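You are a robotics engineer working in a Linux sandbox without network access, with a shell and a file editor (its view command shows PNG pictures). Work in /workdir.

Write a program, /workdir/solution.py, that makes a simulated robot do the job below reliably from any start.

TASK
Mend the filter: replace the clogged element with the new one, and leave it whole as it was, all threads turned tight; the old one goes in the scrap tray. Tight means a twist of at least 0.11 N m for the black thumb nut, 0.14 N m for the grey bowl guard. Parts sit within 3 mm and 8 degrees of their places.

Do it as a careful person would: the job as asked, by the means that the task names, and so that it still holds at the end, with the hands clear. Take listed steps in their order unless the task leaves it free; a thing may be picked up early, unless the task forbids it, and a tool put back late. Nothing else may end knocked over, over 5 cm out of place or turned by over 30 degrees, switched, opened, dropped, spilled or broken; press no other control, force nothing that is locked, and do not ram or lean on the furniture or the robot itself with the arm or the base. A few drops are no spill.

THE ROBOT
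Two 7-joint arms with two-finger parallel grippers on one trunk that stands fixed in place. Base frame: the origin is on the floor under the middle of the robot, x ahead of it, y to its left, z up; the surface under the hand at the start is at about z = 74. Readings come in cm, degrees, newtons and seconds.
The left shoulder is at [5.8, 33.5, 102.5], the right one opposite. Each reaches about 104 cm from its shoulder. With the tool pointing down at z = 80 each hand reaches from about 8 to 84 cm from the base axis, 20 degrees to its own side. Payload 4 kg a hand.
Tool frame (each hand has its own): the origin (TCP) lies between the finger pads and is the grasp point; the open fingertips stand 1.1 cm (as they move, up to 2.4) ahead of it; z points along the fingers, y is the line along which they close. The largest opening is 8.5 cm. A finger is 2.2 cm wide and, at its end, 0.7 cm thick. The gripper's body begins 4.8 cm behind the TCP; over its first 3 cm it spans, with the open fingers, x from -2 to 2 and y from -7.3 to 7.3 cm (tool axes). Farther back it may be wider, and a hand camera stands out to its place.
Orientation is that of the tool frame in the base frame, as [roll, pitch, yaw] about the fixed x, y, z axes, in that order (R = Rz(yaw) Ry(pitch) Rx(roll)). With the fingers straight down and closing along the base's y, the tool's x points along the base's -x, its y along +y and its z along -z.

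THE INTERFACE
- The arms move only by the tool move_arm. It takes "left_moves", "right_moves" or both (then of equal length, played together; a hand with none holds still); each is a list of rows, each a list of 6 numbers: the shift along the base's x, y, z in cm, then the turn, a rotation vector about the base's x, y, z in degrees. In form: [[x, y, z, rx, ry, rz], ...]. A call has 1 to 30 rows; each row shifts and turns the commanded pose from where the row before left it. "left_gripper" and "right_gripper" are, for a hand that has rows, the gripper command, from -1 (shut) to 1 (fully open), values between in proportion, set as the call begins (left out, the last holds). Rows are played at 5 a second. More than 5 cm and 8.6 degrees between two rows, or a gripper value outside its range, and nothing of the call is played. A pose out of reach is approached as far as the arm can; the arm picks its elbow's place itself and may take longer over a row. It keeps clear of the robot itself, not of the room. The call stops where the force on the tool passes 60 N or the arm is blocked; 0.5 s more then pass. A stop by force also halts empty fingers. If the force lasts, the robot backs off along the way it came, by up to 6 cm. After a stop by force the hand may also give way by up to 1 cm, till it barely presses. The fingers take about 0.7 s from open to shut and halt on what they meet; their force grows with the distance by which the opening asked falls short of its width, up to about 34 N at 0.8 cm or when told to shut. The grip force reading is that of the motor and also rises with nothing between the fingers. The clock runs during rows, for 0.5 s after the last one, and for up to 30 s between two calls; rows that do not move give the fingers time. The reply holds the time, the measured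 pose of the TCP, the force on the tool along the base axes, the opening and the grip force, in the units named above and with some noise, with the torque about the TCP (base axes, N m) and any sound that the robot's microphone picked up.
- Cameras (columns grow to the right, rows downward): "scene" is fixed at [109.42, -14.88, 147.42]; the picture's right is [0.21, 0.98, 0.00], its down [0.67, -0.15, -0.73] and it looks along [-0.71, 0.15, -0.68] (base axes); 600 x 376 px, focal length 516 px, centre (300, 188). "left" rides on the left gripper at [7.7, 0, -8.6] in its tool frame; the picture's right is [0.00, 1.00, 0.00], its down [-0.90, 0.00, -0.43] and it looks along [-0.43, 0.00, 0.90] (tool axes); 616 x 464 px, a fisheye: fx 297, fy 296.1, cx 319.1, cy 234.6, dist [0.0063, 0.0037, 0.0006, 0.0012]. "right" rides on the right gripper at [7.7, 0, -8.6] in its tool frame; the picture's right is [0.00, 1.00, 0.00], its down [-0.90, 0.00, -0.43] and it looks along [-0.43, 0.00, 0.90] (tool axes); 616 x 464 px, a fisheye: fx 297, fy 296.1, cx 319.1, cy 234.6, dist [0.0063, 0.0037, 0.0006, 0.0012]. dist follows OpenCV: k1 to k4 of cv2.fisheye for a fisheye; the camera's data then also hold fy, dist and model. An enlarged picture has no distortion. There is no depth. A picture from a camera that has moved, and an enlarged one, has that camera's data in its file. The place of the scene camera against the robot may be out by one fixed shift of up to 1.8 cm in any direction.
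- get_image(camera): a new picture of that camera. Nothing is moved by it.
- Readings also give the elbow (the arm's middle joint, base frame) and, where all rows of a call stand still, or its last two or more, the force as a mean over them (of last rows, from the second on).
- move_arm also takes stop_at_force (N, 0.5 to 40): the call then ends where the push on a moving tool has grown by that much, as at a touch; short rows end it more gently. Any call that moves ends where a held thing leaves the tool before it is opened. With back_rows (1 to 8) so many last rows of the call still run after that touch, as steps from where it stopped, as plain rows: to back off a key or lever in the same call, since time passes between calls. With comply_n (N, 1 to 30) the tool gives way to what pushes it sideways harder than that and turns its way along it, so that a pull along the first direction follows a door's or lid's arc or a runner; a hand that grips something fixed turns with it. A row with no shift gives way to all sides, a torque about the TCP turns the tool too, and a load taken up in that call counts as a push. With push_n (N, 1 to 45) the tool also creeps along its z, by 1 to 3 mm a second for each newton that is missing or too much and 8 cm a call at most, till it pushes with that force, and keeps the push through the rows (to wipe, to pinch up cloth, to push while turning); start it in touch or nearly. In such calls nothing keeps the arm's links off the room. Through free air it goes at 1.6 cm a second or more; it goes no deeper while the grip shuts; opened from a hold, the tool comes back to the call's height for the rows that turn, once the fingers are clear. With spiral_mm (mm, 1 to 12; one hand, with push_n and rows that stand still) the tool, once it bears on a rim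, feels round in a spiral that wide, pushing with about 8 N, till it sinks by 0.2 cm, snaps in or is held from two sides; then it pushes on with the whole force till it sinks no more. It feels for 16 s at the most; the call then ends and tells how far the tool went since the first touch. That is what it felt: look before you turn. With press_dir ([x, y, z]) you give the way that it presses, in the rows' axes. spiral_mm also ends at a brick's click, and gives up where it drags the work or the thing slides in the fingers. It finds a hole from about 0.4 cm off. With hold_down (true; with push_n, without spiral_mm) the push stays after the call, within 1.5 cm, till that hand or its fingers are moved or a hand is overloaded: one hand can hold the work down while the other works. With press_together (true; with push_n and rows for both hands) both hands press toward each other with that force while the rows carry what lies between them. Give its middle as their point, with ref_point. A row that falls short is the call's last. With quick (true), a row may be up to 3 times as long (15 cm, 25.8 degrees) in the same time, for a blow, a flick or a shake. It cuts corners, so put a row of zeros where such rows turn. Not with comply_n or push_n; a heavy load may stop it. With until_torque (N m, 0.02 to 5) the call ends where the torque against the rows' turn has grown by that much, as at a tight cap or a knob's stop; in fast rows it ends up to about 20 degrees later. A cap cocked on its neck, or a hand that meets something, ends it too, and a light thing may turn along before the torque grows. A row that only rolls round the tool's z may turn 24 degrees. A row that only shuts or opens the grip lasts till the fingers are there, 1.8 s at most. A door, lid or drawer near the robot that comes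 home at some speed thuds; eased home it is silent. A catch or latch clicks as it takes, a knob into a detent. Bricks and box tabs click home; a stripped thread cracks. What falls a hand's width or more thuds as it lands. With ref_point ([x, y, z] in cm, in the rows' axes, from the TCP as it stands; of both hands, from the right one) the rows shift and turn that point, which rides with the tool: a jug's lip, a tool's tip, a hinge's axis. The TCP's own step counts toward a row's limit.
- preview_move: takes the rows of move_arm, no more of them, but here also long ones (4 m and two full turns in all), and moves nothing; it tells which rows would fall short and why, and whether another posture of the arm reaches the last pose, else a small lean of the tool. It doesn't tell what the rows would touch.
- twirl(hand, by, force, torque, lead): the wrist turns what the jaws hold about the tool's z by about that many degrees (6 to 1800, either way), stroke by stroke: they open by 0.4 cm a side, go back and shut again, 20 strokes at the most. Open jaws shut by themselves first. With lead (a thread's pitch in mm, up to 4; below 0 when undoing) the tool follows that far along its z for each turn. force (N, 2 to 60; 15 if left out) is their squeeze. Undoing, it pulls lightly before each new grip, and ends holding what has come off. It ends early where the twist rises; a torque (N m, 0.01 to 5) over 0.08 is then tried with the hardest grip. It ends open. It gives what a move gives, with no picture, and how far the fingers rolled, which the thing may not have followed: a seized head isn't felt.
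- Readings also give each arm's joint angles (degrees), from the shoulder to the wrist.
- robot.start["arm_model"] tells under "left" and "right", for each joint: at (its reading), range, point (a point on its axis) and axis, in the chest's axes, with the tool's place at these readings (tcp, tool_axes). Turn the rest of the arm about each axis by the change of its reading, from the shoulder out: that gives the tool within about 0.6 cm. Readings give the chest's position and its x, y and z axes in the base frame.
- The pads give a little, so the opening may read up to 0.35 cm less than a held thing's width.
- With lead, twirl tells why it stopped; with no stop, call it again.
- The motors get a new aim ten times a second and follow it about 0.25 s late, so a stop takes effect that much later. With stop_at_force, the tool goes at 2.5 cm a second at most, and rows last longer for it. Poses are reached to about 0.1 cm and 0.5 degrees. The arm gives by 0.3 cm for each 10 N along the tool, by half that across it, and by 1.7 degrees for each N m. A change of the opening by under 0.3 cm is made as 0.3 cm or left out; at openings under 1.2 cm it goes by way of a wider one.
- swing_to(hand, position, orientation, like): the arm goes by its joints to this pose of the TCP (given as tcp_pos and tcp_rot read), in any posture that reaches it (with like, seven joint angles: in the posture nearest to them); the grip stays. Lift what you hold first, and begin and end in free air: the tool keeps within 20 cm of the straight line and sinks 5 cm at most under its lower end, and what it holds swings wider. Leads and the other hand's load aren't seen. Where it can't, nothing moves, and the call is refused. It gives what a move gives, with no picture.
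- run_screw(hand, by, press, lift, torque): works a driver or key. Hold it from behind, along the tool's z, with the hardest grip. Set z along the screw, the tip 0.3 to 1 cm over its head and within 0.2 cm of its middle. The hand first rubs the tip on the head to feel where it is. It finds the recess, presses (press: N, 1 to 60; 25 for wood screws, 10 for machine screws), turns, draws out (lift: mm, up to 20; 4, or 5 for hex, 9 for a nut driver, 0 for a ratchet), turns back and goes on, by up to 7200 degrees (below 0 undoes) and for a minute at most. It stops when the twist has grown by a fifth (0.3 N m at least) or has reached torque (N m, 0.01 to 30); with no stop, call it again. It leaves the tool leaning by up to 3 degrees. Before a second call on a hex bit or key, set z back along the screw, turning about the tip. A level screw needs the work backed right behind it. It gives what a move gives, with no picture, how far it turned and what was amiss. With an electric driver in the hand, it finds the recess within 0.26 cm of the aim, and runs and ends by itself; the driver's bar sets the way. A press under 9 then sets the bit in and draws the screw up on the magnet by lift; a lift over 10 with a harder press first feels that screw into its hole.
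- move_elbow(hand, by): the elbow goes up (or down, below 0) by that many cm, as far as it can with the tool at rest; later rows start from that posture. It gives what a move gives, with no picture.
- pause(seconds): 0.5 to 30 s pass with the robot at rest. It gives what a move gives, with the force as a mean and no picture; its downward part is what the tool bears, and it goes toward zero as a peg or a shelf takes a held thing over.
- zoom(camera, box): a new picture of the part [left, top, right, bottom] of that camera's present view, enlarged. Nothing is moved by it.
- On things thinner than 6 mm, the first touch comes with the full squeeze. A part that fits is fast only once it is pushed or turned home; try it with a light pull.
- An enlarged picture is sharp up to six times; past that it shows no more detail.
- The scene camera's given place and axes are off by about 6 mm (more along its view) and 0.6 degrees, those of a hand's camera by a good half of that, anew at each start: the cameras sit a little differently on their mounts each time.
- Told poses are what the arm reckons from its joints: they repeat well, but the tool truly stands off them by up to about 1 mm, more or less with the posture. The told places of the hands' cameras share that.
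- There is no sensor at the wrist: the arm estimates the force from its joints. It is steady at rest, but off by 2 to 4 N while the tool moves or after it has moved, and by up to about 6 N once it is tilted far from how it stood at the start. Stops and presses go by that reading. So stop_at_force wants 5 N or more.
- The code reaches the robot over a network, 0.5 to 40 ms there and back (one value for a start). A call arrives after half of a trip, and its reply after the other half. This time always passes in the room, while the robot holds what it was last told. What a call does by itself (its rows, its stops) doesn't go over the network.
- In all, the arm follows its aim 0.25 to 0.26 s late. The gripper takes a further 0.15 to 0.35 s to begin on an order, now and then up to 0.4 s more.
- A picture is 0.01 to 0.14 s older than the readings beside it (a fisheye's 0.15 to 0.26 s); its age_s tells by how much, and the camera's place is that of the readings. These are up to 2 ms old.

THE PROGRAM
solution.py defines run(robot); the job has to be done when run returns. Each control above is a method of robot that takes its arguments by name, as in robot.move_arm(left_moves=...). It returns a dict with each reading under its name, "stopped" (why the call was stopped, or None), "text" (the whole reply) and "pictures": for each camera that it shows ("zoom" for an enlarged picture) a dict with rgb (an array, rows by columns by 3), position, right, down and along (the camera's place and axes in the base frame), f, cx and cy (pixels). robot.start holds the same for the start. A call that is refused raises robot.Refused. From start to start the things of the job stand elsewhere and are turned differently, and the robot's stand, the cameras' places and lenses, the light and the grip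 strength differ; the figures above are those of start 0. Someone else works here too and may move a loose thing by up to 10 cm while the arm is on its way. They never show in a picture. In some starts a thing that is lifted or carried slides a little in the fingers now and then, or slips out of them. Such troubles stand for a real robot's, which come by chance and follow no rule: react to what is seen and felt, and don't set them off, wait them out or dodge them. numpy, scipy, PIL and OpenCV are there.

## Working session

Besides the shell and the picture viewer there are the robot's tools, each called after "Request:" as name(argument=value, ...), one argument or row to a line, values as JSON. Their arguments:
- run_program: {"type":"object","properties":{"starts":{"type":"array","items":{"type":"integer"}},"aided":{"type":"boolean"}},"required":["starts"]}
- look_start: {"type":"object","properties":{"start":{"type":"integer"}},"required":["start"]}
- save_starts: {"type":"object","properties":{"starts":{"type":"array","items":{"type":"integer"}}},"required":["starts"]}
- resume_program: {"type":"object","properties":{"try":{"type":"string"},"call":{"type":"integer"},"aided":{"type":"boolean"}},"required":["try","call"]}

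Start 0 reads:
clock: 0.0
left_tcp_pos: [42.02, 18.59, 106.52]
left_tcp_rot: [-180.0, 0.0, 180.0]
left_force: [0.0, 0.0, 0.0]
left_wrist_torque: [0.0, 0.0, 0.0]
left_grip_width: 8.51
left_finger_force: 0.0
left_joint angles: [-19.8, 18.7, -56.5, 89.3, 15.7, 80.5, 142.1]
left_elbow: [18.01, 38.21, 142.49]
right_tcp_pos: [44.83, -10.26, 111.01]
right_tcp_rot: [-180.0, 0.0, 180.0]
right_force: [0.0, 0.0, 0.0]
right_wrist_torque: [0.0, 0.0, 0.0]
right_grip_width: 8.51
right_finger_force: 0.1
right_joint angles: [11.7, 21.3, -29.0, 71.1, 10.1, 90.1, 141.0]
right_elbow: [20.83, -30.6, 141.82]
chest position: [0.01, -0.02, 102.45]
chest axes: [[1.0, 0.0, 0.0], [0.0, 1.0, 0.0], [0.0, 0.0, 1.0]]
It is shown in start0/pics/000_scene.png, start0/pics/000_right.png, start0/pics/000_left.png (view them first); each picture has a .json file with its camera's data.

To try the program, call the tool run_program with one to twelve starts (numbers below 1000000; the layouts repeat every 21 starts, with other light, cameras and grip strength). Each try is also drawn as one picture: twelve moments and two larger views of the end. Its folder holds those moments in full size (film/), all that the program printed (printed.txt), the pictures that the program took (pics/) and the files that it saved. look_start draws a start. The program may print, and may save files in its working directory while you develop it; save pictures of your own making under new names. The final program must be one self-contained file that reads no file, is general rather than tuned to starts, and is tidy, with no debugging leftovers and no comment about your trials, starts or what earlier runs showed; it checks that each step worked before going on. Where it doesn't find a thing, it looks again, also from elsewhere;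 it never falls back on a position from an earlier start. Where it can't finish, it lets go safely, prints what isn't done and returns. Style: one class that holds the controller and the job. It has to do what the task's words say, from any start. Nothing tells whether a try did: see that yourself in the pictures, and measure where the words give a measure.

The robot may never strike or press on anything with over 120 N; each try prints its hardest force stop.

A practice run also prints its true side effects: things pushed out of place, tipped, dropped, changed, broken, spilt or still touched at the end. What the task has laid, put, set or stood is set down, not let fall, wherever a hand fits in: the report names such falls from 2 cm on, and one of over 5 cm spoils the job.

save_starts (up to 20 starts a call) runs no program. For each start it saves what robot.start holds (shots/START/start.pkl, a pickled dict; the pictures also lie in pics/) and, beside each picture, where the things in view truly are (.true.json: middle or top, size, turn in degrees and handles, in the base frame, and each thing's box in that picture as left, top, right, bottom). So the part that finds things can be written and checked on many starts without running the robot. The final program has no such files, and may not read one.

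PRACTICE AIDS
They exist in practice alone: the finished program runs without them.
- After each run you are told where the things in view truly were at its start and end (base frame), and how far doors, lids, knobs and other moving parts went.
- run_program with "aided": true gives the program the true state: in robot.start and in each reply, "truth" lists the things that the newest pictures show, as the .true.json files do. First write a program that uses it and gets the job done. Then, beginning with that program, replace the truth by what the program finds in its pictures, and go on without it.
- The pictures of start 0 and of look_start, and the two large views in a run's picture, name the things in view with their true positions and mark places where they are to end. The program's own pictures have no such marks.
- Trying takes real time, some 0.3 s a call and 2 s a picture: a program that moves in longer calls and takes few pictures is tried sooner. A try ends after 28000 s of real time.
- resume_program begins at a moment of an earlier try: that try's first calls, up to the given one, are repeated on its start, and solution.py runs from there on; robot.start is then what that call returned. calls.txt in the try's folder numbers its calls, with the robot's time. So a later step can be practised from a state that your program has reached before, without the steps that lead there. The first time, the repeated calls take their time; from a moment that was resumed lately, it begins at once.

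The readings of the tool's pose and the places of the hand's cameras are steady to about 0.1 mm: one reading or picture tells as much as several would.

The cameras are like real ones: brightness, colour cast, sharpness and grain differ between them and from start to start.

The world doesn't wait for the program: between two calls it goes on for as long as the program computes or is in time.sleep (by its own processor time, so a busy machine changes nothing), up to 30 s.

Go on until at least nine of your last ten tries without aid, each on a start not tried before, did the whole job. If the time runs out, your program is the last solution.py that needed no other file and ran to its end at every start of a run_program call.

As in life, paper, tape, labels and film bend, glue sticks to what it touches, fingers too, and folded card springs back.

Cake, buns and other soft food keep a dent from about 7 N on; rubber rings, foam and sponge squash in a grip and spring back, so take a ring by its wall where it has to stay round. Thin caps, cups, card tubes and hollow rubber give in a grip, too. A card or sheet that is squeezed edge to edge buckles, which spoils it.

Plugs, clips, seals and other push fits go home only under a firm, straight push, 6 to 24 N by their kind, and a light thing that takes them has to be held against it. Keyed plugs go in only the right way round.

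```bash
cd /workdir; ls -laR . | head -50; cat start0/pics/*.json; nproc; python3 -c "import cv2, scipy, numpy; print(cv2.__version__, scipy.__version__, numpy.__version__)"
```

```text
.:
total 16
drwxr-xr-x  4 agent agent 4096 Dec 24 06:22 .
drwxr-xr-x 22 root  root  4096 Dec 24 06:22 ..
drwxr-xr-x  2 agent agent 4096 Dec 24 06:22 pics
drwxr-xr-x  3 agent agent 4096 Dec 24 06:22 start0

./pics:
total 8
drwxr-xr-x 2 agent agent 4096 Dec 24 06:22 .
drwxr-xr-x 4 agent agent 4096 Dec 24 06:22 ..

./start0:
total 12
drwxr-xr-x 3 agent agent 4096 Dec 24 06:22 .
drwxr-xr-x 4 agent agent 4096 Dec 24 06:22 ..
drwxr-xr-x 2 agent agent 4096 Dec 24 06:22 pics

./start0/pics:
total 1164
drwxr-xr-x 2 agent agent   4096 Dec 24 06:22 .
drwxr-xr-x 3 agent agent   4096 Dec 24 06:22 ..
-rw-r--r-- 1 agent agent    267 Jan  1  1970 000_left.json
-rw-r--r-- 1 agent agent 444363 Jan  1  1970 000_left.png
-rw-r--r-- 1 agent agent    269 Jan  1  1970 000_right.json
-rw-r--r-- 1 agent agent 393640 Jan  1  1970 000_right.png
-rw-r--r-- 1 agent agent    197 Jan  1  1970 000_scene.json
-rw-r--r-- 1 agent agent 326475 Jan  1  1970 000_scene.png
{"position": [34.33, 18.53, 115.15], "right": [-0.0009, 1.0, -0.0001], "down": [0.903, 0.0009, 0.4296], "along": [0.4296, 0.0003, -0.903], "f": 297.0, "cx": 319.1, "cy": 234.6, "fy": 296.1, "dist": [0.0063, 0.0037, 0.0006, 0.0012], "model": "fisheye", "age_s": 0.179}{"position": [37.17, -10.37, 119.65], "right": [-0.0011, 1.0, 0.0006], "down": [0.9026, 0.0007, 0.4304], "along": [0.4304, 0.0011, -0.9026], "f": 297.0, "cx": 319.1, "cy": 234.6, "fy": 296.1, "dist": [0.0063, 0.0037, 0.0006, 0.0012], "model": "fisheye", "age_s": 0.232}{"position": [109.42, -14.88, 147.42], "right": [0.2124, 0.9772, 0.0], "down": [0.6692, -0.1454, -0.7287], "along": [-0.7121, 0.1548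, -0.6848], "f": 516.5, "cx": 300.0, "cy": 188.0, "age_s": 0.043}2
4.12.0 1.16.1 2.3.5
```

View /workdir/start0/pics/000_scene.png

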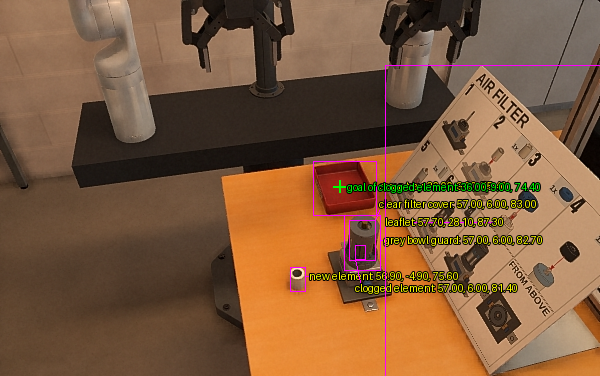

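View /workdir/start0/pics/000_right.png

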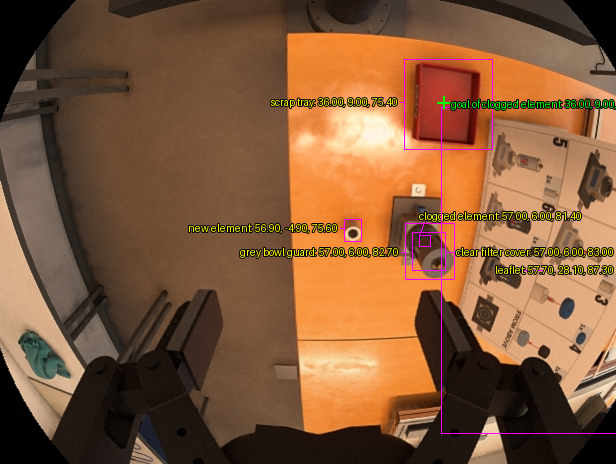

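View /workdir/start0/pics/000_left.png

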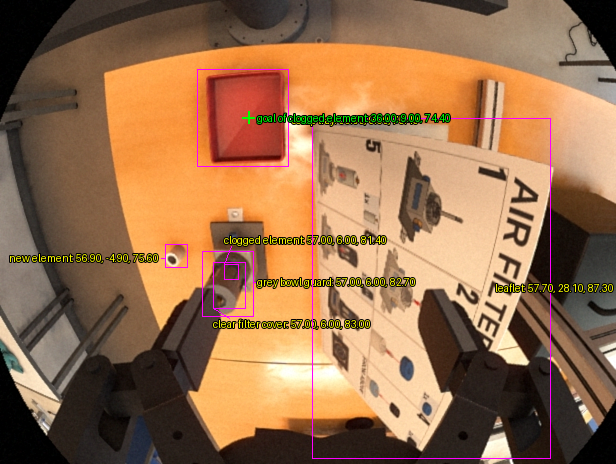

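Request:
save_starts(
  starts=[0,1,2,3,4,5,6,7,8,9,10,11,12,13,14,15,16,17,18,19],
)

```text
shots/0: start.pkl, pics/000_scene.true.json, pics/000_right.true.json, pics/000_left.true.json
shots/1: start.pkl, pics/000_scene.true.json, pics/000_right.true.json, pics/000_left.true.json
shots/2: start.pkl, pics/000_scene.true.json, pics/000_right.true.json, pics/000_left.true.json
shots/3: start.pkl, pics/000_scene.true.json, pics/000_right.true.json, pics/000_left.true.json
shots/4: start.pkl, pics/000_scene.true.json, pics/000_right.true.json, pics/000_left.true.json
shots/5: start.pkl, pics/000_scene.true.json, pics/000_right.true.json, pics/000_left.true.json
shots/6: start.pkl, pics/000_scene.true.json, pics/000_right.true.json, pics/000_left.true.json
shots/7: start.pkl, pics/000_scene.true.json, pics/000_right.true.json, pics/000_left.true.json
shots/8: start.pkl, pics/000_scene.true.json, pics/000_right.true.json, pics/000_left.true.json
shots/9: start.pkl, pics/000_scene.true.json, pics/000_right.true.json, pics/000_left.true.json
shots/10: start.pkl, pics/000_scene.true.json, pics/000_right.true.json, pics/000_left.true.json
shots/11: start.pkl, pics/000_scene.true.json, pics/000_right.true.json, pics/000_left.true.json
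shots/12: start.pkl, pics/000_scene.true.json, pics/000_right.true.json, pics/000_left.true.json
shots/13: start.pkl, pics/000_scene.true.json, pics/000_right.true.json, pics/000_left.true.json
shots/14: start.pkl, pics/000_scene.true.json, pics/000_right.true.json, pics/000_left.true.json
shots/15: start.pkl, pics/000_scene.true.json, pics/000_right.true.json, pics/000_left.true.json
shots/16: start.pkl, pics/000_scene.true.json, pics/000_right.true.json, pics/000_left.true.json
shots/17: start.pkl, pics/000_scene.true.json, pics/000_right.true.json, pics/000_left.true.json
shots/18: start.pkl, pics/000_scene.true.json, pics/000_right.true.json, pics/000_left.true.json
shots/19: start.pkl, pics/000_scene.true.json, pics/000_right.true.json, pics/000_left.true.json
```

```bash
cd /workdir; ls shots/0 shots/0/pics; cat shots/0/pics/000_scene.true.json; echo; python3 -c "
import pickle
s=pickle.load(open('shots/0/start.pkl','rb'))
for k,v in s.items():
    if k=='pictures':
        for c,p in v.items(): print(c,{a:(b if a!='rgb' else b.shape) for a,b in p.items()})
    else: print(k,':',v)
"
python3 - <<'E'
import json,pickle
for i in range(20):
    d={}
    for c in ['scene','left','right']:
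        t=json.load(open(f'/workdir/shots/{i}/pics/000_{c}.true.json'))
        if i==0 and c=='scene': print(type(t))
    s=pickle.load(open(f'/workdir/shots/{i}/start.pkl','rb'))
    print(i,s['left_tcp_pos'],s['right_tcp_pos'],s['chest position'] if 'chest position' in s else '', s['pictures']['scene']['position'])
E
```

```text
shots/0:
pics
start.pkl

shots/0/pics:
000_left.json
000_left.png
000_left.true.json
000_right.json
000_right.png
000_right.true.json
000_scene.json
000_scene.png
000_scene.true.json
{"time_s": 0.0, "things": [{"name": "new element", "centre": [56.9, -4.9, 75.6], "size": [2.5, 2.5, 3.2], "yaw": 168.0, "tilt": 0, "foot_top_z": [74.0, 77.2], "box": [290, 267, 305, 291]}, {"name": "clear filter cover", "centre": [57.0, 6.0, 83.0], "size": [4.0, 4.0, 8.8], "yaw": 0.0, "tilt": 0, "foot_top_z": [78.6, 87.4], "box": [349, 220, 375, 260]}, {"name": "grey bowl guard", "centre": [57.0, 6.0, 82.7], "size": [5.6, 5.6, 7.8], "yaw": 0.0, "tilt": 0, "foot_top_z": [78.8, 86.6], "box": [344, 215, 380, 270]}, {"name": "clogged element", "centre": [57.0, 6.0, 81.4], "size": [2.5, 2.5, 3.2], "yaw": 0.0, "tilt": 0, "foot_top_z": [79.8, 83.0], "box": [355, 245, 365, 259]}, {"name": "scrap tray", "top": [36.0, 9.0, 74.4], "size": [11.4, 9.4], "yaw": 0.0}, {"name": "leaflet", "centre": [57.7, 28.1, 87.3], "size": [42.0, 19.3, 26.5], "yaw": 3.0, "tilt": 0, "foot_top_z": [74.0, 100.5], "box": [385, 65, 600, 376]}, {"name": "scrap tray", "centre": [36.0, 9.0, 75.4], "size": [12.0, 10.0, 2.8], "yaw": 0.0, "tilt": 0, "foot_top_z": [74.0, 76.8], "box": [313, 161, 376, 215]}]}
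stopped : None
text : clock: 0.0
left_tcp_pos: [42.02, 18.59, 106.52]
left_tcp_rot: [-180.0, 0.0, 180.0]
left_force: [0.0, 0.0, 0.0]
left_wrist_torque: [0.0, 0.0, 0.0]
left_grip_width: 8.51
left_finger_force: 0.0
left_joint angles: [-19.8, 18.7, -56.5, 89.3, 15.7, 80.5, 142.1]
left_elbow: [18.01, 38.21, 142.49]
right_tcp_pos: [44.83, -10.26, 111.01]
right_tcp_rot: [-180.0, 0.0, 180.0]
right_force: [0.0, 0.0, 0.0]
right_wrist_torque: [0.0, 0.0, 0.0]
right_grip_width: 8.51
right_finger_force: 0.1
right_joint angles: [11.7, 21.3, -29.0, 71.1, 10.1, 90.1, 141.0]
right_elbow: [20.83, -30.6, 141.82]
chest position: [0.01, -0.02, 102.45]
chest axes: [[1.0, 0.0, 0.0], [0.0, 1.0, 0.0], [0.0, 0.0, 1.0]]
clock : 0.0
left_tcp_pos : [42.02, 18.59, 106.52]
left_tcp_rot : [-180.0, 0.0, 180.0]
left_force : [0.0, 0.0, 0.0]
left_wrist_torque : [0.0, 0.0, 0.0]
left_grip_width : 8.51
left_finger_force : 0.0
left_joint angles : [-19.8, 18.7, -56.5, 89.3, 15.7, 80.5, 142.1]
left_elbow : [18.01, 38.21, 142.49]
right_tcp_pos : [44.83, -10.26, 111.01]
right_tcp_rot : [-180.0, 0.0, 180.0]
right_force : [0.0, 0.0, 0.0]
right_wrist_torque : [0.0, 0.0, 0.0]
right_grip_width : 8.51
right_finger_force : 0.1
right_joint angles : [11.7, 21.3, -29.0, 71.1, 10.1, 90.1, 141.0]
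right_elbow : [20.83, -30.6, 141.82]
chest position : [0.01, -0.02, 102.45]
chest axes : [[1.0, 0.0, 0.0], [0.0, 1.0, 0.0], [0.0, 0.0, 1.0]]
scene {'position': array([109.42, -14.88, 147.42]), 'right': array([0.2124, 0.9772, 0.    ]), 'down': array([ 0.6692, -0.1454, -0.7287]), 'along': array([-0.7121,  0.1548, -0.6848]), 'f': 516.5, 'cx': 300.0, 'cy': 188.0, 'age_s': 0.043, 'rgb': (376, 600, 3)}
right {'position': array([ 37.17, -10.37, 119.65]), 'right': array([-1.1e-03,  1.0e+00,  6.0e-04]), 'down': array([9.026e-01, 7.000e-04, 4.304e-01]), 'along': array([ 0.4304,  0.0011, -0.9026]), 'f': 297.0, 'cx': 319.1, 'cy': 234.6, 'fy': 296.1, 'dist': array([0.0063, 0.0037, 0.0006, 0.0012]), 'model': 'fisheye', 'age_s': 0.232, 'rgb': (464, 616, 3)}
left {'position': array([ 34.33,  18.53, 115.15]), 'right': array([-9.e-04,  1.e+00, -1.e-04]), 'down': array([9.030e-01, 9.000e-04, 4.296e-01]), 'along': array([ 4.296e-01,  3.000e-04, -9.030e-01]), 'f': 297.0, 'cx': 319.1, 'cy': 234.6, 'fy': 296.1, 'dist': array([0.0063, 0.0037, 0.0006, 0.0012]), 'model': 'fisheye', 'age_s': 0.179, 'rgb': (464, 616, 3)}
arm_model : {'left': {'at': [-19.83, 18.74, -56.54, 89.28, 15.74, 80.5, 142.07], 'range': [[-175.0, 175.0], [-126.0, 126.0], [-175.0, 175.0], [2.0, 145.0], [-175.0, 175.0], [-117.0, 117.0], [-175.0, 175.0]], 'point': [[6.0, 33.0, -12.84], [5.82, 33.51, 0.0], [11.96, 36.4, 19.92], [17.96, 38.19, 40.02], [33.82, 25.05, 36.74], [42.05, 18.61, 34.99], [42.03, 18.59, 18.25]], 'axis': [[0.0, 0.0, -1.0], [-0.3392, 0.9407, 0.0], [0.3022, 0.109, 0.947], [0.5562, 0.7866, -0.268], [0.7779, -0.6063, -0.1652], [0.6147, 0.7887, -0.0005], [-0.0004, -0.0003, -1.0]], 'slides': [False, False, False, False, False, False, False], 'tcp': [42.03, 18.59, 4.04], 'tool_axes': [[-1.0, 0.0, 0.0004], [0.0, 1.0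, -0.0003], [-0.0004, -0.0003, -1.0]]}, 'right': {'at': [11.67, 21.29, -29.03, 71.09, 10.13, 90.05, 141.0], 'range': [[-175.0, 175.0], [-126.0, 126.0], [-175.0, 175.0], [2.0, 145.0], [-175.0, 175.0], [-117.0, 117.0], [-175.0, 175.0]], 'point': [[6.0, -33.0, -12.84], [6.11, -33.53, 0.0], [13.72, -32.6, 19.6], [20.81, -30.57, 39.32], [36.61, -16.97, 39.46], [44.83, -10.29, 39.48], [44.82, -10.26, 22.73]], 'axis': [[0.0, 0.0, 1.0], [-0.2024, 0.9793, 0.0], [-0.3556, -0.0735, -0.9317], [-0.6197, 0.7648, 0.1762], [-0.7771, -0.6293, -0.0016], [-0.6293, 0.7771, 0.0003], [-0.0004, -0.0006, 1.0]], 'slides': [False, False, False, False, False, False, False], 'tcp': [44.83, -10.25, 8.53], 'tool_axes': [[-1.0, 0.0, -0.0004], [0.0, 1.0, 0.0006], [0.0004, 0.0006, -1.0]]}}
<class 'dict'>
0 [42.02, 18.59, 106.52] [44.83, -10.26, 111.01] [0.01, -0.02, 102.45] [109.42 -14.88 147.42]
1 [41.81, 19.25, 112.2] [42.83, -16.7, 107.36] [0.0, -0.03, 102.48] [ -5.39  16.4  135.11]
2 [42.73, 16.85, 106.1] [40.68, -21.44, 112.37] [0.01, -0.01, 102.46] [  6.03 -33.74 145.96]
3 [50.01, 21.23, 105.52] [35.74, -11.74, 115.75] [0.0, -0.0, 102.46] [ 93.38 -54.34 139.95]
4 [42.89, 16.49, 107.37] [41.52, -19.8, 115.28] [0.02, 0.01, 102.47] [ 54.95 -69.04 131.16]
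5 [42.86, 16.69, 107.37] [47.61, -26.27, 106.92] [-0.02, -0.0, 102.48] [-11.13  24.16 134.55]
6 [44.85, 10.3, 106.94] [45.19, -30.15, 106.08] [-0.01, -0.02, 102.47] [ -7.87  18.97 134.34]
7 [43.43, 15.1, 105.41] [43.11, -15.98, 110.49] [-0.0, -0.01, 102.49] [ 62.41 -48.81 157.31]
8 [42.86, 16.7, 110.28] [48.15, -25.2, 105.27] [-0.0, 0.01, 102.47] [  74.29 -134.18  169.16]
9 [41.98, 18.87, 107.59] [43.58, -14.41, 113.85] [-0.0, -0.01, 102.48] [ -4.61 -26.28 135.32]
10 [41.32, 20.18, 112.1] [41.62, -19.6, 110.25] [0.0, 0.01, 102.49] [ -3.5  -26.3  141.17]
11 [42.48, 17.53, 108.28] [41.95, -18.79, 110.37] [0.0, 0.0, 102.46] [ 72.2  -77.34 170.75]
12 [41.96, 18.78, 107.8] [35.83, -11.43, 114.87] [0.0, -0.0, 102.48] [ 63.76 -42.14 158.62]
13 [45.13, 8.77, 110.79] [39.88, -22.97, 115.87] [-0.0, -0.01, 102.48] [ 70.29 -81.54 182.76]
14 [40.8, 21.2, 115.74] [41.44, -19.93, 109.38] [-0.0, 0.01, 102.48] [ 69.24 -59.32 144.58]
15 [39.32, 23.75, 115.79] [44.49, -11.45, 109.21] [-0.01, -0.01, 102.48] [ -8.5   14.48 141.22]
16 [44.3, 12.16, 108.56] [40.56, -21.64, 112.45] [-0.01, -0.0, 102.48] [ 69.17 -60.19 151.04]
17 [45.74, 4.95, 115.92] [38.91, -24.5, 114.43] [0.01, 0.02, 102.48] [-11.53 -19.24 141.28]
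18 [43.53, 14.88, 111.63] [42.02, -18.74, 112.68] [-0.0, 0.01, 102.48] [ 80.66 -61.14 135.25]
19 [35.76, 11.42, 114.59] [43.23, -15.56, 105.44] [0.0, 0.0, 102.47] [151.21 -69.99 184.85]
```

Request:
save_starts(
  starts=[20],
)

```text
shots/20: start.pkl, pics/000_scene.true.json, pics/000_right.true.json, pics/000_left.true.json
```

```bash
cd /workdir; python3 - <<'E'
import json,pickle
import numpy as np, cv2
for i in range(21):
    d={}
    for c in ['scene','left','right']:
        t=json.load(open(f'/workdir/shots/{i}/pics/000_{c}.true.json'))
        for th in t['things']:
            if 'centre' in th: d[th['name']]=th
    print(i, ' | '.join(f"{k[:9]} {v['centre']} y{v['yaw']}" for k,v in sorted(d.items()) if k not in('clear filter cover',)))
    if i<3: print({k:v['size'] for k,v in d.items()})
for c in ['scene','left','right']:
    ims=[cv2.imread(f'shots/{i}/pics/000_{c}.png') for i in range(21)]
    print(set(im.shape for im in ims))
    ims=[cv2.resize(im,(600,376 if c=='scene' else 452)) for im in ims]
    for k in range(2):
        sub=ims[k*12:(k+1)*12]
        while len(sub)<12: sub.append(np.zeros_like(ims[0]))
        cv2.imwrite(f'pics/m_{c}{k}.png',np.vstack([np.hstack(sub[r*3:r*3+3]) for r in range(4)]))
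E
```

```text
0 clogged e [57.0, 6.0, 81.4] y0.0 | grey bowl [57.0, 6.0, 82.7] y0.0 | leaflet [57.7, 28.1, 87.3] y3.0 | new eleme [56.9, -4.9, 75.6] y168.0 | scrap tra [36.0, 9.0, 75.4] y0.0
{'new element': [2.5, 2.5, 3.2], 'clear filter cover': [4.0, 4.0, 8.8], 'grey bowl guard': [5.6, 5.6, 7.8], 'clogged element': [2.5, 2.5, 3.2], 'leaflet': [42.0, 19.3, 26.5], 'scrap tray': [12.0, 10.0, 2.8]}
1 blue baff [62.2, -4.3, 83.4] y-45.0 | clogged e [62.2, -4.3, 81.4] y-45.0 | grey bowl [62.2, -4.3, 82.7] y-45.0 | leaflet [75.0, 14.5, 87.3] y-42.0 | new eleme [76.7, -11.7, 75.6] y25.0 | scrap tra [49.5, 12.7, 75.4] y-45.0
{'new element': [2.5, 2.5, 3.2], 'blue baffle': [3.1, 3.1, 0.9], 'clear filter cover': [4.0, 4.0, 8.8], 'grey bowl guard': [5.6, 5.6, 7.8], 'clogged element': [2.5, 2.5, 3.2], 'scrap tray': [12.0, 10.0, 2.8], 'leaflet': [42.0, 19.3, 26.5]}
2 black tra [54.7, 50.1, 85.6] y90.0 | clogged e [57.0, -4.0, 81.4] y0.0 | grey bowl [57.0, -4.0, 82.7] y0.0 | leaflet [50.5, 19.6, 87.3] y3.0 | new eleme [56.9, 3.4, 75.6] y85.0 | scrap tra [36.0, -1.0, 75.4] y0.0
{'new element': [2.5, 2.5, 3.2], 'clear filter cover': [4.0, 4.0, 8.8], 'grey bowl guard': [5.6, 5.6, 7.8], 'clogged element': [2.5, 2.5, 3.2], 'leaflet': [42.0, 19.3, 26.5], 'scrap tray': [12.0, 10.0, 2.8], 'black transformer': [25.0, 21.4, 23.2]}
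3 clogged e [62.2, 2.8, 81.4] y-45.0 | grey bowl [62.2, 2.8, 82.7] y-45.0 | leaflet [79.8, 17.6, 87.3] y-39.0 | new eleme [57.4, -10.5, 75.6] y-70.0 | scrap tra [49.5, 19.8, 75.4] y-45.0
4 blue baff [58.7, -0.7, 83.4] y-45.0 | clogged e [58.7, -0.7, 81.4] y-45.0 | grey bowl [58.7, -0.7, 82.7] y-45.0 | leaflet [72.9, 16.1, 87.3] y-47.0 | new eleme [64.2, -13.3, 75.6] y-10.0 | scrap tra [46.0, 16.3, 75.4] y-45.0
5 clogged e [65.8, -7.8, 81.4] y-45.0 | grey bowl [65.8, -7.8, 82.7] y-45.0 | new eleme [65.5, -23.0, 75.6] y-77.0 | scrap tra [53.0, 9.2, 75.4] y-45.0
6 blue baff [62.2, -4.3, 83.4] y-45.0 | clogged e [62.2, -4.3, 81.4] y-45.0 | grey bowl [62.2, -4.3, 82.7] y-45.0 | leaflet [79.8, 8.9, 87.3] y-45.0 | new eleme [75.6, -6.5, 75.6] y138.0 | scrap tra [60.0, -17.3, 75.4] y63.0
7 clogged e [65.8, -0.7, 81.4] y-45.0 | grey bowl [65.8, -0.7, 82.7] y-45.0 | leaflet [82.2, 13.5, 87.3] y-46.0 | new eleme [84.7, -9.5, 75.6] y119.0 | scrap tra [53.0, 16.3, 75.4] y-45.0
8 clogged e [65.8, -7.8, 81.4] y-45.0 | grey bowl [65.8, -7.8, 82.7] y-45.0 | new eleme [76.0, -9.7, 75.6] y-39.0 | scrap tra [53.0, 9.2, 75.4] y-45.0
9 blue baff [62.0, 1.0, 83.4] y0.0 | clogged e [62.0, 1.0, 81.4] y0.0 | grey bowl [62.0, 1.0, 82.7] y0.0 | leaflet [59.1, 21.2, 87.3] y0.0 | new eleme [65.4, -7.2, 75.6] y-145.0 | scrap tra [41.0, 4.0, 75.4] y0.0
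10 black tra [54.7, 50.1, 85.6] y90.0 | clogged e [57.0, -4.0, 81.4] y0.0 | grey bowl [57.0, -4.0, 82.7] y0.0 | leaflet [54.4, 20.0, 87.3] y-2.0 | new eleme [61.5, 2.4, 75.6] y45.0 | scrap tra [36.0, -1.0, 75.4] y0.0
11 clogged e [62.2, -4.3, 81.4] y-45.0 | grey bowl [62.2, -4.3, 82.7] y-45.0 | leaflet [74.3, 15.5, 87.3] y-49.0 | new eleme [68.5, -13.3, 75.6] y-72.0 | scrap tra [49.5, 12.7, 75.4] y-45.0
12 black thu [62.2, 2.8, 84.5] y-45.0 | clogged e [62.2, 2.8, 81.4] y-45.0 | grey bowl [62.2, 2.8, 82.7] y-45.0 | leaflet [73.9, 21.2, 87.3] y-40.0 | new eleme [51.1, -3.8, 75.6] y-9.0 | scrap tra [49.5, 19.8, 75.4] y-45.0
13 clogged e [65.8, -7.8, 81.4] y-45.0 | grey bowl [65.8, -7.8, 82.7] y-45.0 | new eleme [76.4, -21.2, 75.6] y169.0 | scrap tra [53.0, 9.2, 75.4] y-45.0
14 clogged e [65.8, -0.7, 81.4] y-45.0 | grey bowl [65.8, -0.7, 82.7] y-45.0 | new eleme [78.0, -13.7, 75.6] y-35.0 | scrap tra [53.0, 16.3, 75.4] y-45.0
15 clogged e [62.2, 2.8, 81.4] y-45.0 | grey bowl [62.2, 2.8, 82.7] y-45.0 | new eleme [72.4, -5.7, 75.6] y-169.0 | scrap tra [49.5, 19.8, 75.4] y-45.0
16 clogged e [65.8, -7.8, 81.4] y-45.0 | grey bowl [65.8, -7.8, 82.7] y-45.0 | leaflet [78.3, 12.4, 87.3] y-40.0 | new eleme [67.6, -24.4, 75.6] y178.0 | scrap tra [53.0, 9.2, 75.4] y-45.0
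17 blue baff [65.8, -14.9, 83.4] y-45.0 | clogged e [65.8, -14.9, 81.4] y-45.0 | grey bowl [65.8, -14.9, 82.7] y-45.0 | new eleme [68.7, -8.4, 75.6] y23.0
18 clogged e [58.7, -0.7, 81.4] y-45.0 | grey bowl [58.7, -0.7, 82.7] y-45.0 | leaflet [71.0, 16.7, 87.3] y-46.0 | new eleme [69.9, -14.3, 75.6] y30.0 | scrap tra [46.0, 16.3, 75.4] y-45.0
19 clogged e [57.0, -4.0, 81.4] y0.0 | grey bowl [57.0, -4.0, 82.7] y0.0 | leaflet [52.6, 20.3, 87.3] y3.0 | new eleme [49.0, 4.6, 75.6] y-49.0 | scrap tra [36.0, -1.0, 75.4] y0.0
20 clogged e [62.2, -4.3, 81.4] y-45.0 | grey bowl [62.2, -4.3, 82.7] y-45.0 | leaflet [73.8, 14.9, 87.3] y-50.0 | new eleme [70.9, -20.3, 75.6] y-177.0 | scrap tra [49.5, 12.7, 75.4] y-45.0
{(376, 600, 3)}
{(464, 616, 3)}
{(464, 616, 3)}
```

View /workdir/pics/m_scene0.png

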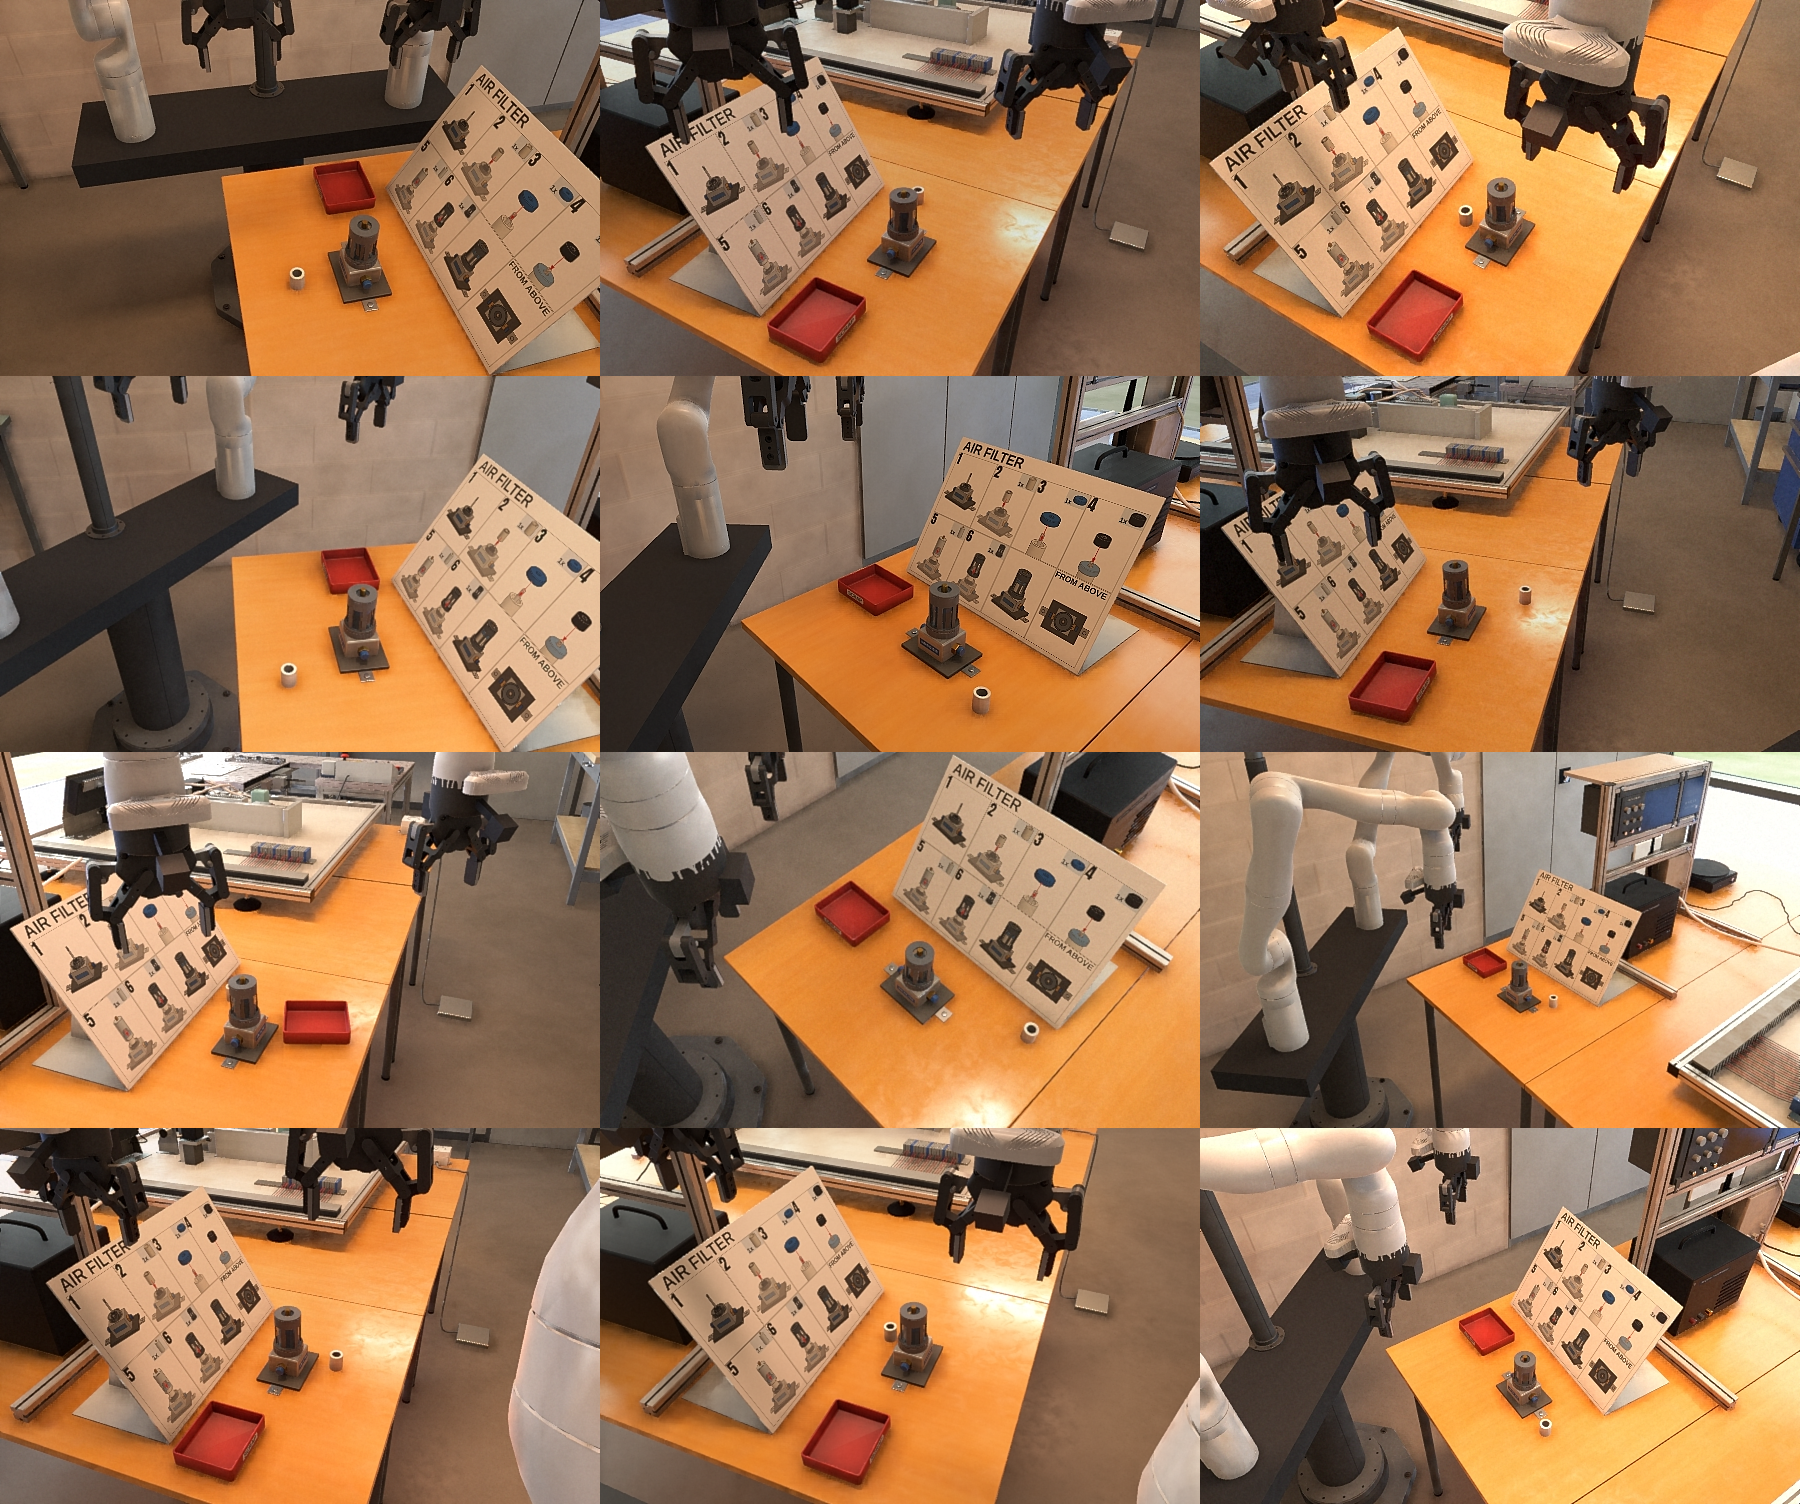

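```bash
cd /workdir; cat > solution.py <<'E'
import numpy as np, cv2
def run(robot):
    def sv(n,p): cv2.imwrite(n+'.png', p['rgb'][:,:,::-1])
    print(robot.start.get('truth'))
    for i,b in enumerate([[305,50,575,300],[310,80,390,170],[370,90,450,170],[410,100,490,190],[470,110,550,210],[300,140,380,220],[340,160,420,240],[390,175,470,255],[430,195,510,290],[300,195,390,310]]):
        r=robot.zoom(camera='scene',box=b)
        p=r['pictures']['zoom']
        print(b,p['rgb'].shape,{k:v for k,v in p.items() if k!='rgb'}, r['clock'] if 'clock' in r else None)
    print(r['text'])
E
```

```text
(no output)
```

Request:
run_program(
  starts=[4],
  aided=true,
)

```text
start 4: the program ran to its end; ended at 0 s after 10 calls; force stops 0; side effects: none; picture: runs/003_start4/film.png
truly, at the start (base frame, cm): new element middle [64.2, -13.3, 75.6], turned -10.0 degrees; blue baffle middle [58.7, -0.7, 83.4], turned -45.0 degrees; clear filter cover middle [58.7, -0.7, 83.0], turned -45.0 degrees; grey bowl guard middle [58.7, -0.7, 82.7], turned -45.0 degrees; clogged element middle [58.7, -0.7, 81.4], turned -45.0 degrees; scrap tray top [46.0, 16.3, 74.4], turned -45.0 degrees; scrap tray middle [46.0, 16.3, 75.4], turned -45.0 degrees; leaflet middle [72.9, 16.1, 87.3], turned -47.0 degrees
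truly, at the end (base frame, cm): new element middle [64.2, -13.3, 75.6], turned -10.0 degrees; blue baffle middle [58.7, -0.7, 83.4], turned -45.0 degrees; clear filter cover middle [58.7, -0.7, 83.0], turned -45.0 degrees; grey bowl guard middle [58.7, -0.7, 82.7], turned -45.0 degrees; clogged element middle [58.7, -0.7, 81.4], turned -45.0 degrees; scrap tray top [46.0, 16.3, 74.4], turned -45.0 degrees; scrap tray middle [46.0, 16.3, 75.4], turned -45.0 degrees; leaflet middle [72.9, 16.1, 87.3], turned -47.0 degrees
 None
[310, 80, 390, 170] (376, 600, 3) {'position': array([ 54.95, -69.04, 131.16]), 'right': array([0.9988, 0.0495, 0.    ]), 'down': array([ 0.0246, -0.4967, -0.8676]), 'along': array([-0.043 ,  0.8665, -0.4973]), 'f': 2157.9, 'cx': 91.1, 'cy': 451.2, 'age_s': 0.12} None
[370, 90, 450, 170] (376, 600, 3) {'position': array([ 54.95, -69.04, 131.16]), 'right': array([0.9988, 0.0495, 0.    ]), 'down': array([ 0.0246, -0.4967, -0.8676]), 'along': array([-0.043 ,  0.8665, -0.4973]), 'f': 2427.7, 'cx': -217.0, 'cy': 460.6, 'age_s': 0.073} None
[410, 100, 490, 190] (376, 600, 3) {'position': array([ 54.95, -69.04, 131.16]), 'right': array([0.9988, 0.0495, 0.    ]), 'down': array([ 0.0246, -0.4967, -0.8676]), 'along': array([-0.043 ,  0.8665, -0.4973]), 'f': 2157.9, 'cx': -326.7, 'cy': 367.6, 'age_s': 0.093} None
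[470, 110, 550, 210] (376, 600, 3) {'position': array([ 54.95, -69.04, 131.16]), 'right': array([0.9988, 0.0495, 0.    ]), 'down': array([ 0.0246, -0.4967, -0.8676]), 'along': array([-0.043 ,  0.8665, -0.4973]), 'f': 1942.1, 'cx': -489.6, 'cy': 293.3, 'age_s': 0.113} None
[300, 140, 380, 220] (376, 600, 3) {'position': array([ 54.95, -69.04, 131.16]), 'right': array([0.9988, 0.0495, 0.    ]), 'down': array([ 0.0246, -0.4967, -0.8676]), 'along': array([-0.043 ,  0.8665, -0.4973]), 'f': 2427.7, 'cx': 112.0, 'cy': 225.6, 'age_s': 0.066} None
[340, 160, 420, 240] (376, 600, 3) {'position': array([ 54.95, -69.04, 131.16]), 'right': array([0.9988, 0.0495, 0.    ]), 'down': array([ 0.0246, -0.4967, -0.8676]), 'along': array([-0.043 ,  0.8665, -0.4973]), 'f': 2427.7, 'cx': -76.0, 'cy': 131.6, 'age_s': 0.096} None
[390, 175, 470, 255] (376, 600, 3) {'position': array([ 54.95, -69.04, 131.16]), 'right': array([0.9988, 0.0495, 0.    ]), 'down': array([ 0.0246, -0.4967, -0.8676]), 'along': array([-0.043 ,  0.8665, -0.4973]), 'f': 2427.7, 'cx': -311.0, 'cy': 61.1, 'age_s': 0.106} None
[430, 195, 510, 290] (376, 600, 3) {'position': array([ 54.95, -69.04, 131.16]), 'right': array([0.9988, 0.0495, 0.    ]), 'down': array([ 0.0246, -0.4967, -0.8676]), 'along': array([-0.043 ,  0.8665, -0.4973]), 'f': 2044.4, 'cx': -372.8, 'cy': -27.7, 'age_s': 0.059} None
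[300, 195, 390, 310] (376, 600, 3) {'position': array([ 54.95, -69.04, 131.16]), 'right': array([0.9988, 0.0495, 0.    ]), 'down': array([ 0.0246, -0.4967, -0.8676]), 'along': array([-0.043 ,  0.8665, -0.4973]), 'f': 1688.8, 'cx': 152.9, 'cy': -22.9, 'age_s': 0.079} None
3.27 times; it has an f, cx and cy of its own
```

```bash
cd /workdir; ls -R runs/003_start4 | head -50; cat runs/003_start4/calls.txt; head -c 1500 runs/003_start4/printed.txt; python3 - <<'E'
import cv2,glob,numpy as np
f=sorted(glob.glob('runs/003_start4/pics/*zoom*.png'))
ims=[cv2.imread(x) for x in f]
while len(ims)<12: ims.append(np.zeros_like(ims[0]))
cv2.imwrite('pics/m.png',np.vstack([np.hstack(ims[r*3:r*3+3]) for r in range(4)]))
E
```

```text
runs/003_start4:
calls.txt
film
film.png
pics
printed.txt
solution.py

runs/003_start4/film:
00_0s.png
01_0s.png
02_0s.png
03_0s.png
04_0s.png
05_0s.png
06_0s.png
07_0s.png
08_0s.png
09_0s.png
10_0s.png
11_0s.png

runs/003_start4/pics:
000_left.json
000_left.png
000_right.json
000_right.png
000_scene.json
000_scene.png
001_zoom.json
001_zoom.png
002_zoom.json
002_zoom.png
003_zoom.json
003_zoom.png
004_zoom.json
004_zoom.png
005_zoom.json
005_zoom.png
006_zoom.json
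006_zoom.png
007_zoom.json
007_zoom.png
008_zoom.json
008_zoom.png
009_zoom.json
009_zoom.png
010_zoom.json
010_zoom.png
1 0.1 s zoom
2 0.1 s zoom
3 0.1 s zoom
4 0.1 s zoom
5 0.1 s zoom
6 0.2 s zoom
7 0.2 s zoom
8 0.2 s zoom
9 0.2 s zoom
10 0.2 s zoom
[{'name': 'new element', 'centre': [64.2, -13.3, 75.6], 'size': [2.5, 2.5, 3.2], 'yaw': -10.0, 'tilt': 0, 'foot_top_z': [74.0, 77.2]}, {'name': 'blue baffle', 'centre': [58.7, -0.7, 83.4], 'size': [3.1, 3.1, 0.9], 'yaw': -45.0, 'tilt': 0, 'foot_top_z': [83.0, 83.9]}, {'name': 'clear filter cover', 'centre': [58.7, -0.7, 83.0], 'size': [4.0, 4.0, 8.8], 'yaw': -45.0, 'tilt': 0, 'foot_top_z': [78.6, 87.4]}, {'name': 'grey bowl guard', 'centre': [58.7, -0.7, 82.7], 'size': [5.6, 5.6, 7.8], 'yaw': -45.0, 'tilt': 0, 'foot_top_z': [78.8, 86.6]}, {'name': 'clogged element', 'centre': [58.7, -0.7, 81.4], 'size': [2.5, 2.5, 3.2], 'yaw': -45.0, 'tilt': 0, 'foot_top_z': [79.8, 83.0]}, {'name': 'scrap tray', 'top': [46.0, 16.3, 74.4], 'size': [11.4, 9.4], 'yaw': -45.0}, {'name': 'scrap tray', 'centre': [46.0, 16.3, 75.4], 'size': [12.0, 10.0, 2.8], 'yaw': -45.0, 'tilt': 0, 'foot_top_z': [74.0, 76.8]}, {'name': 'leaflet', 'centre': [72.9, 16.1, 87.3], 'size': [42.0, 19.3, 26.5], 'yaw': -47.0, 'tilt': 0, 'foot_top_z': [74.0, 100.5]}]
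[305, 50, 575, 300] (376, 600, 3) {'position': array([ 54.95, -69.04, 131.16]), 'right': array([0.9988, 0.0495, 0.    ]), 'down': array([ 0.0246, -0.4967, -0.8676]), 'along': array([-0.043 ,  0.8665, -0.4973]), 'f': 776.9, 'cx': 148.8, 'cy': 207.6, 'age_s': 0.09} None
[310, 80, 390, 170] (376, 600, 3) {'position': array([ 54.95, -69.04, 131.16]), 'right': array([0.9988, 0.0495, 0.    ]), 'down': array([ 0.0246, -0.4967, -0.8676]), 'along': array([-0.043 ,  0.86
```

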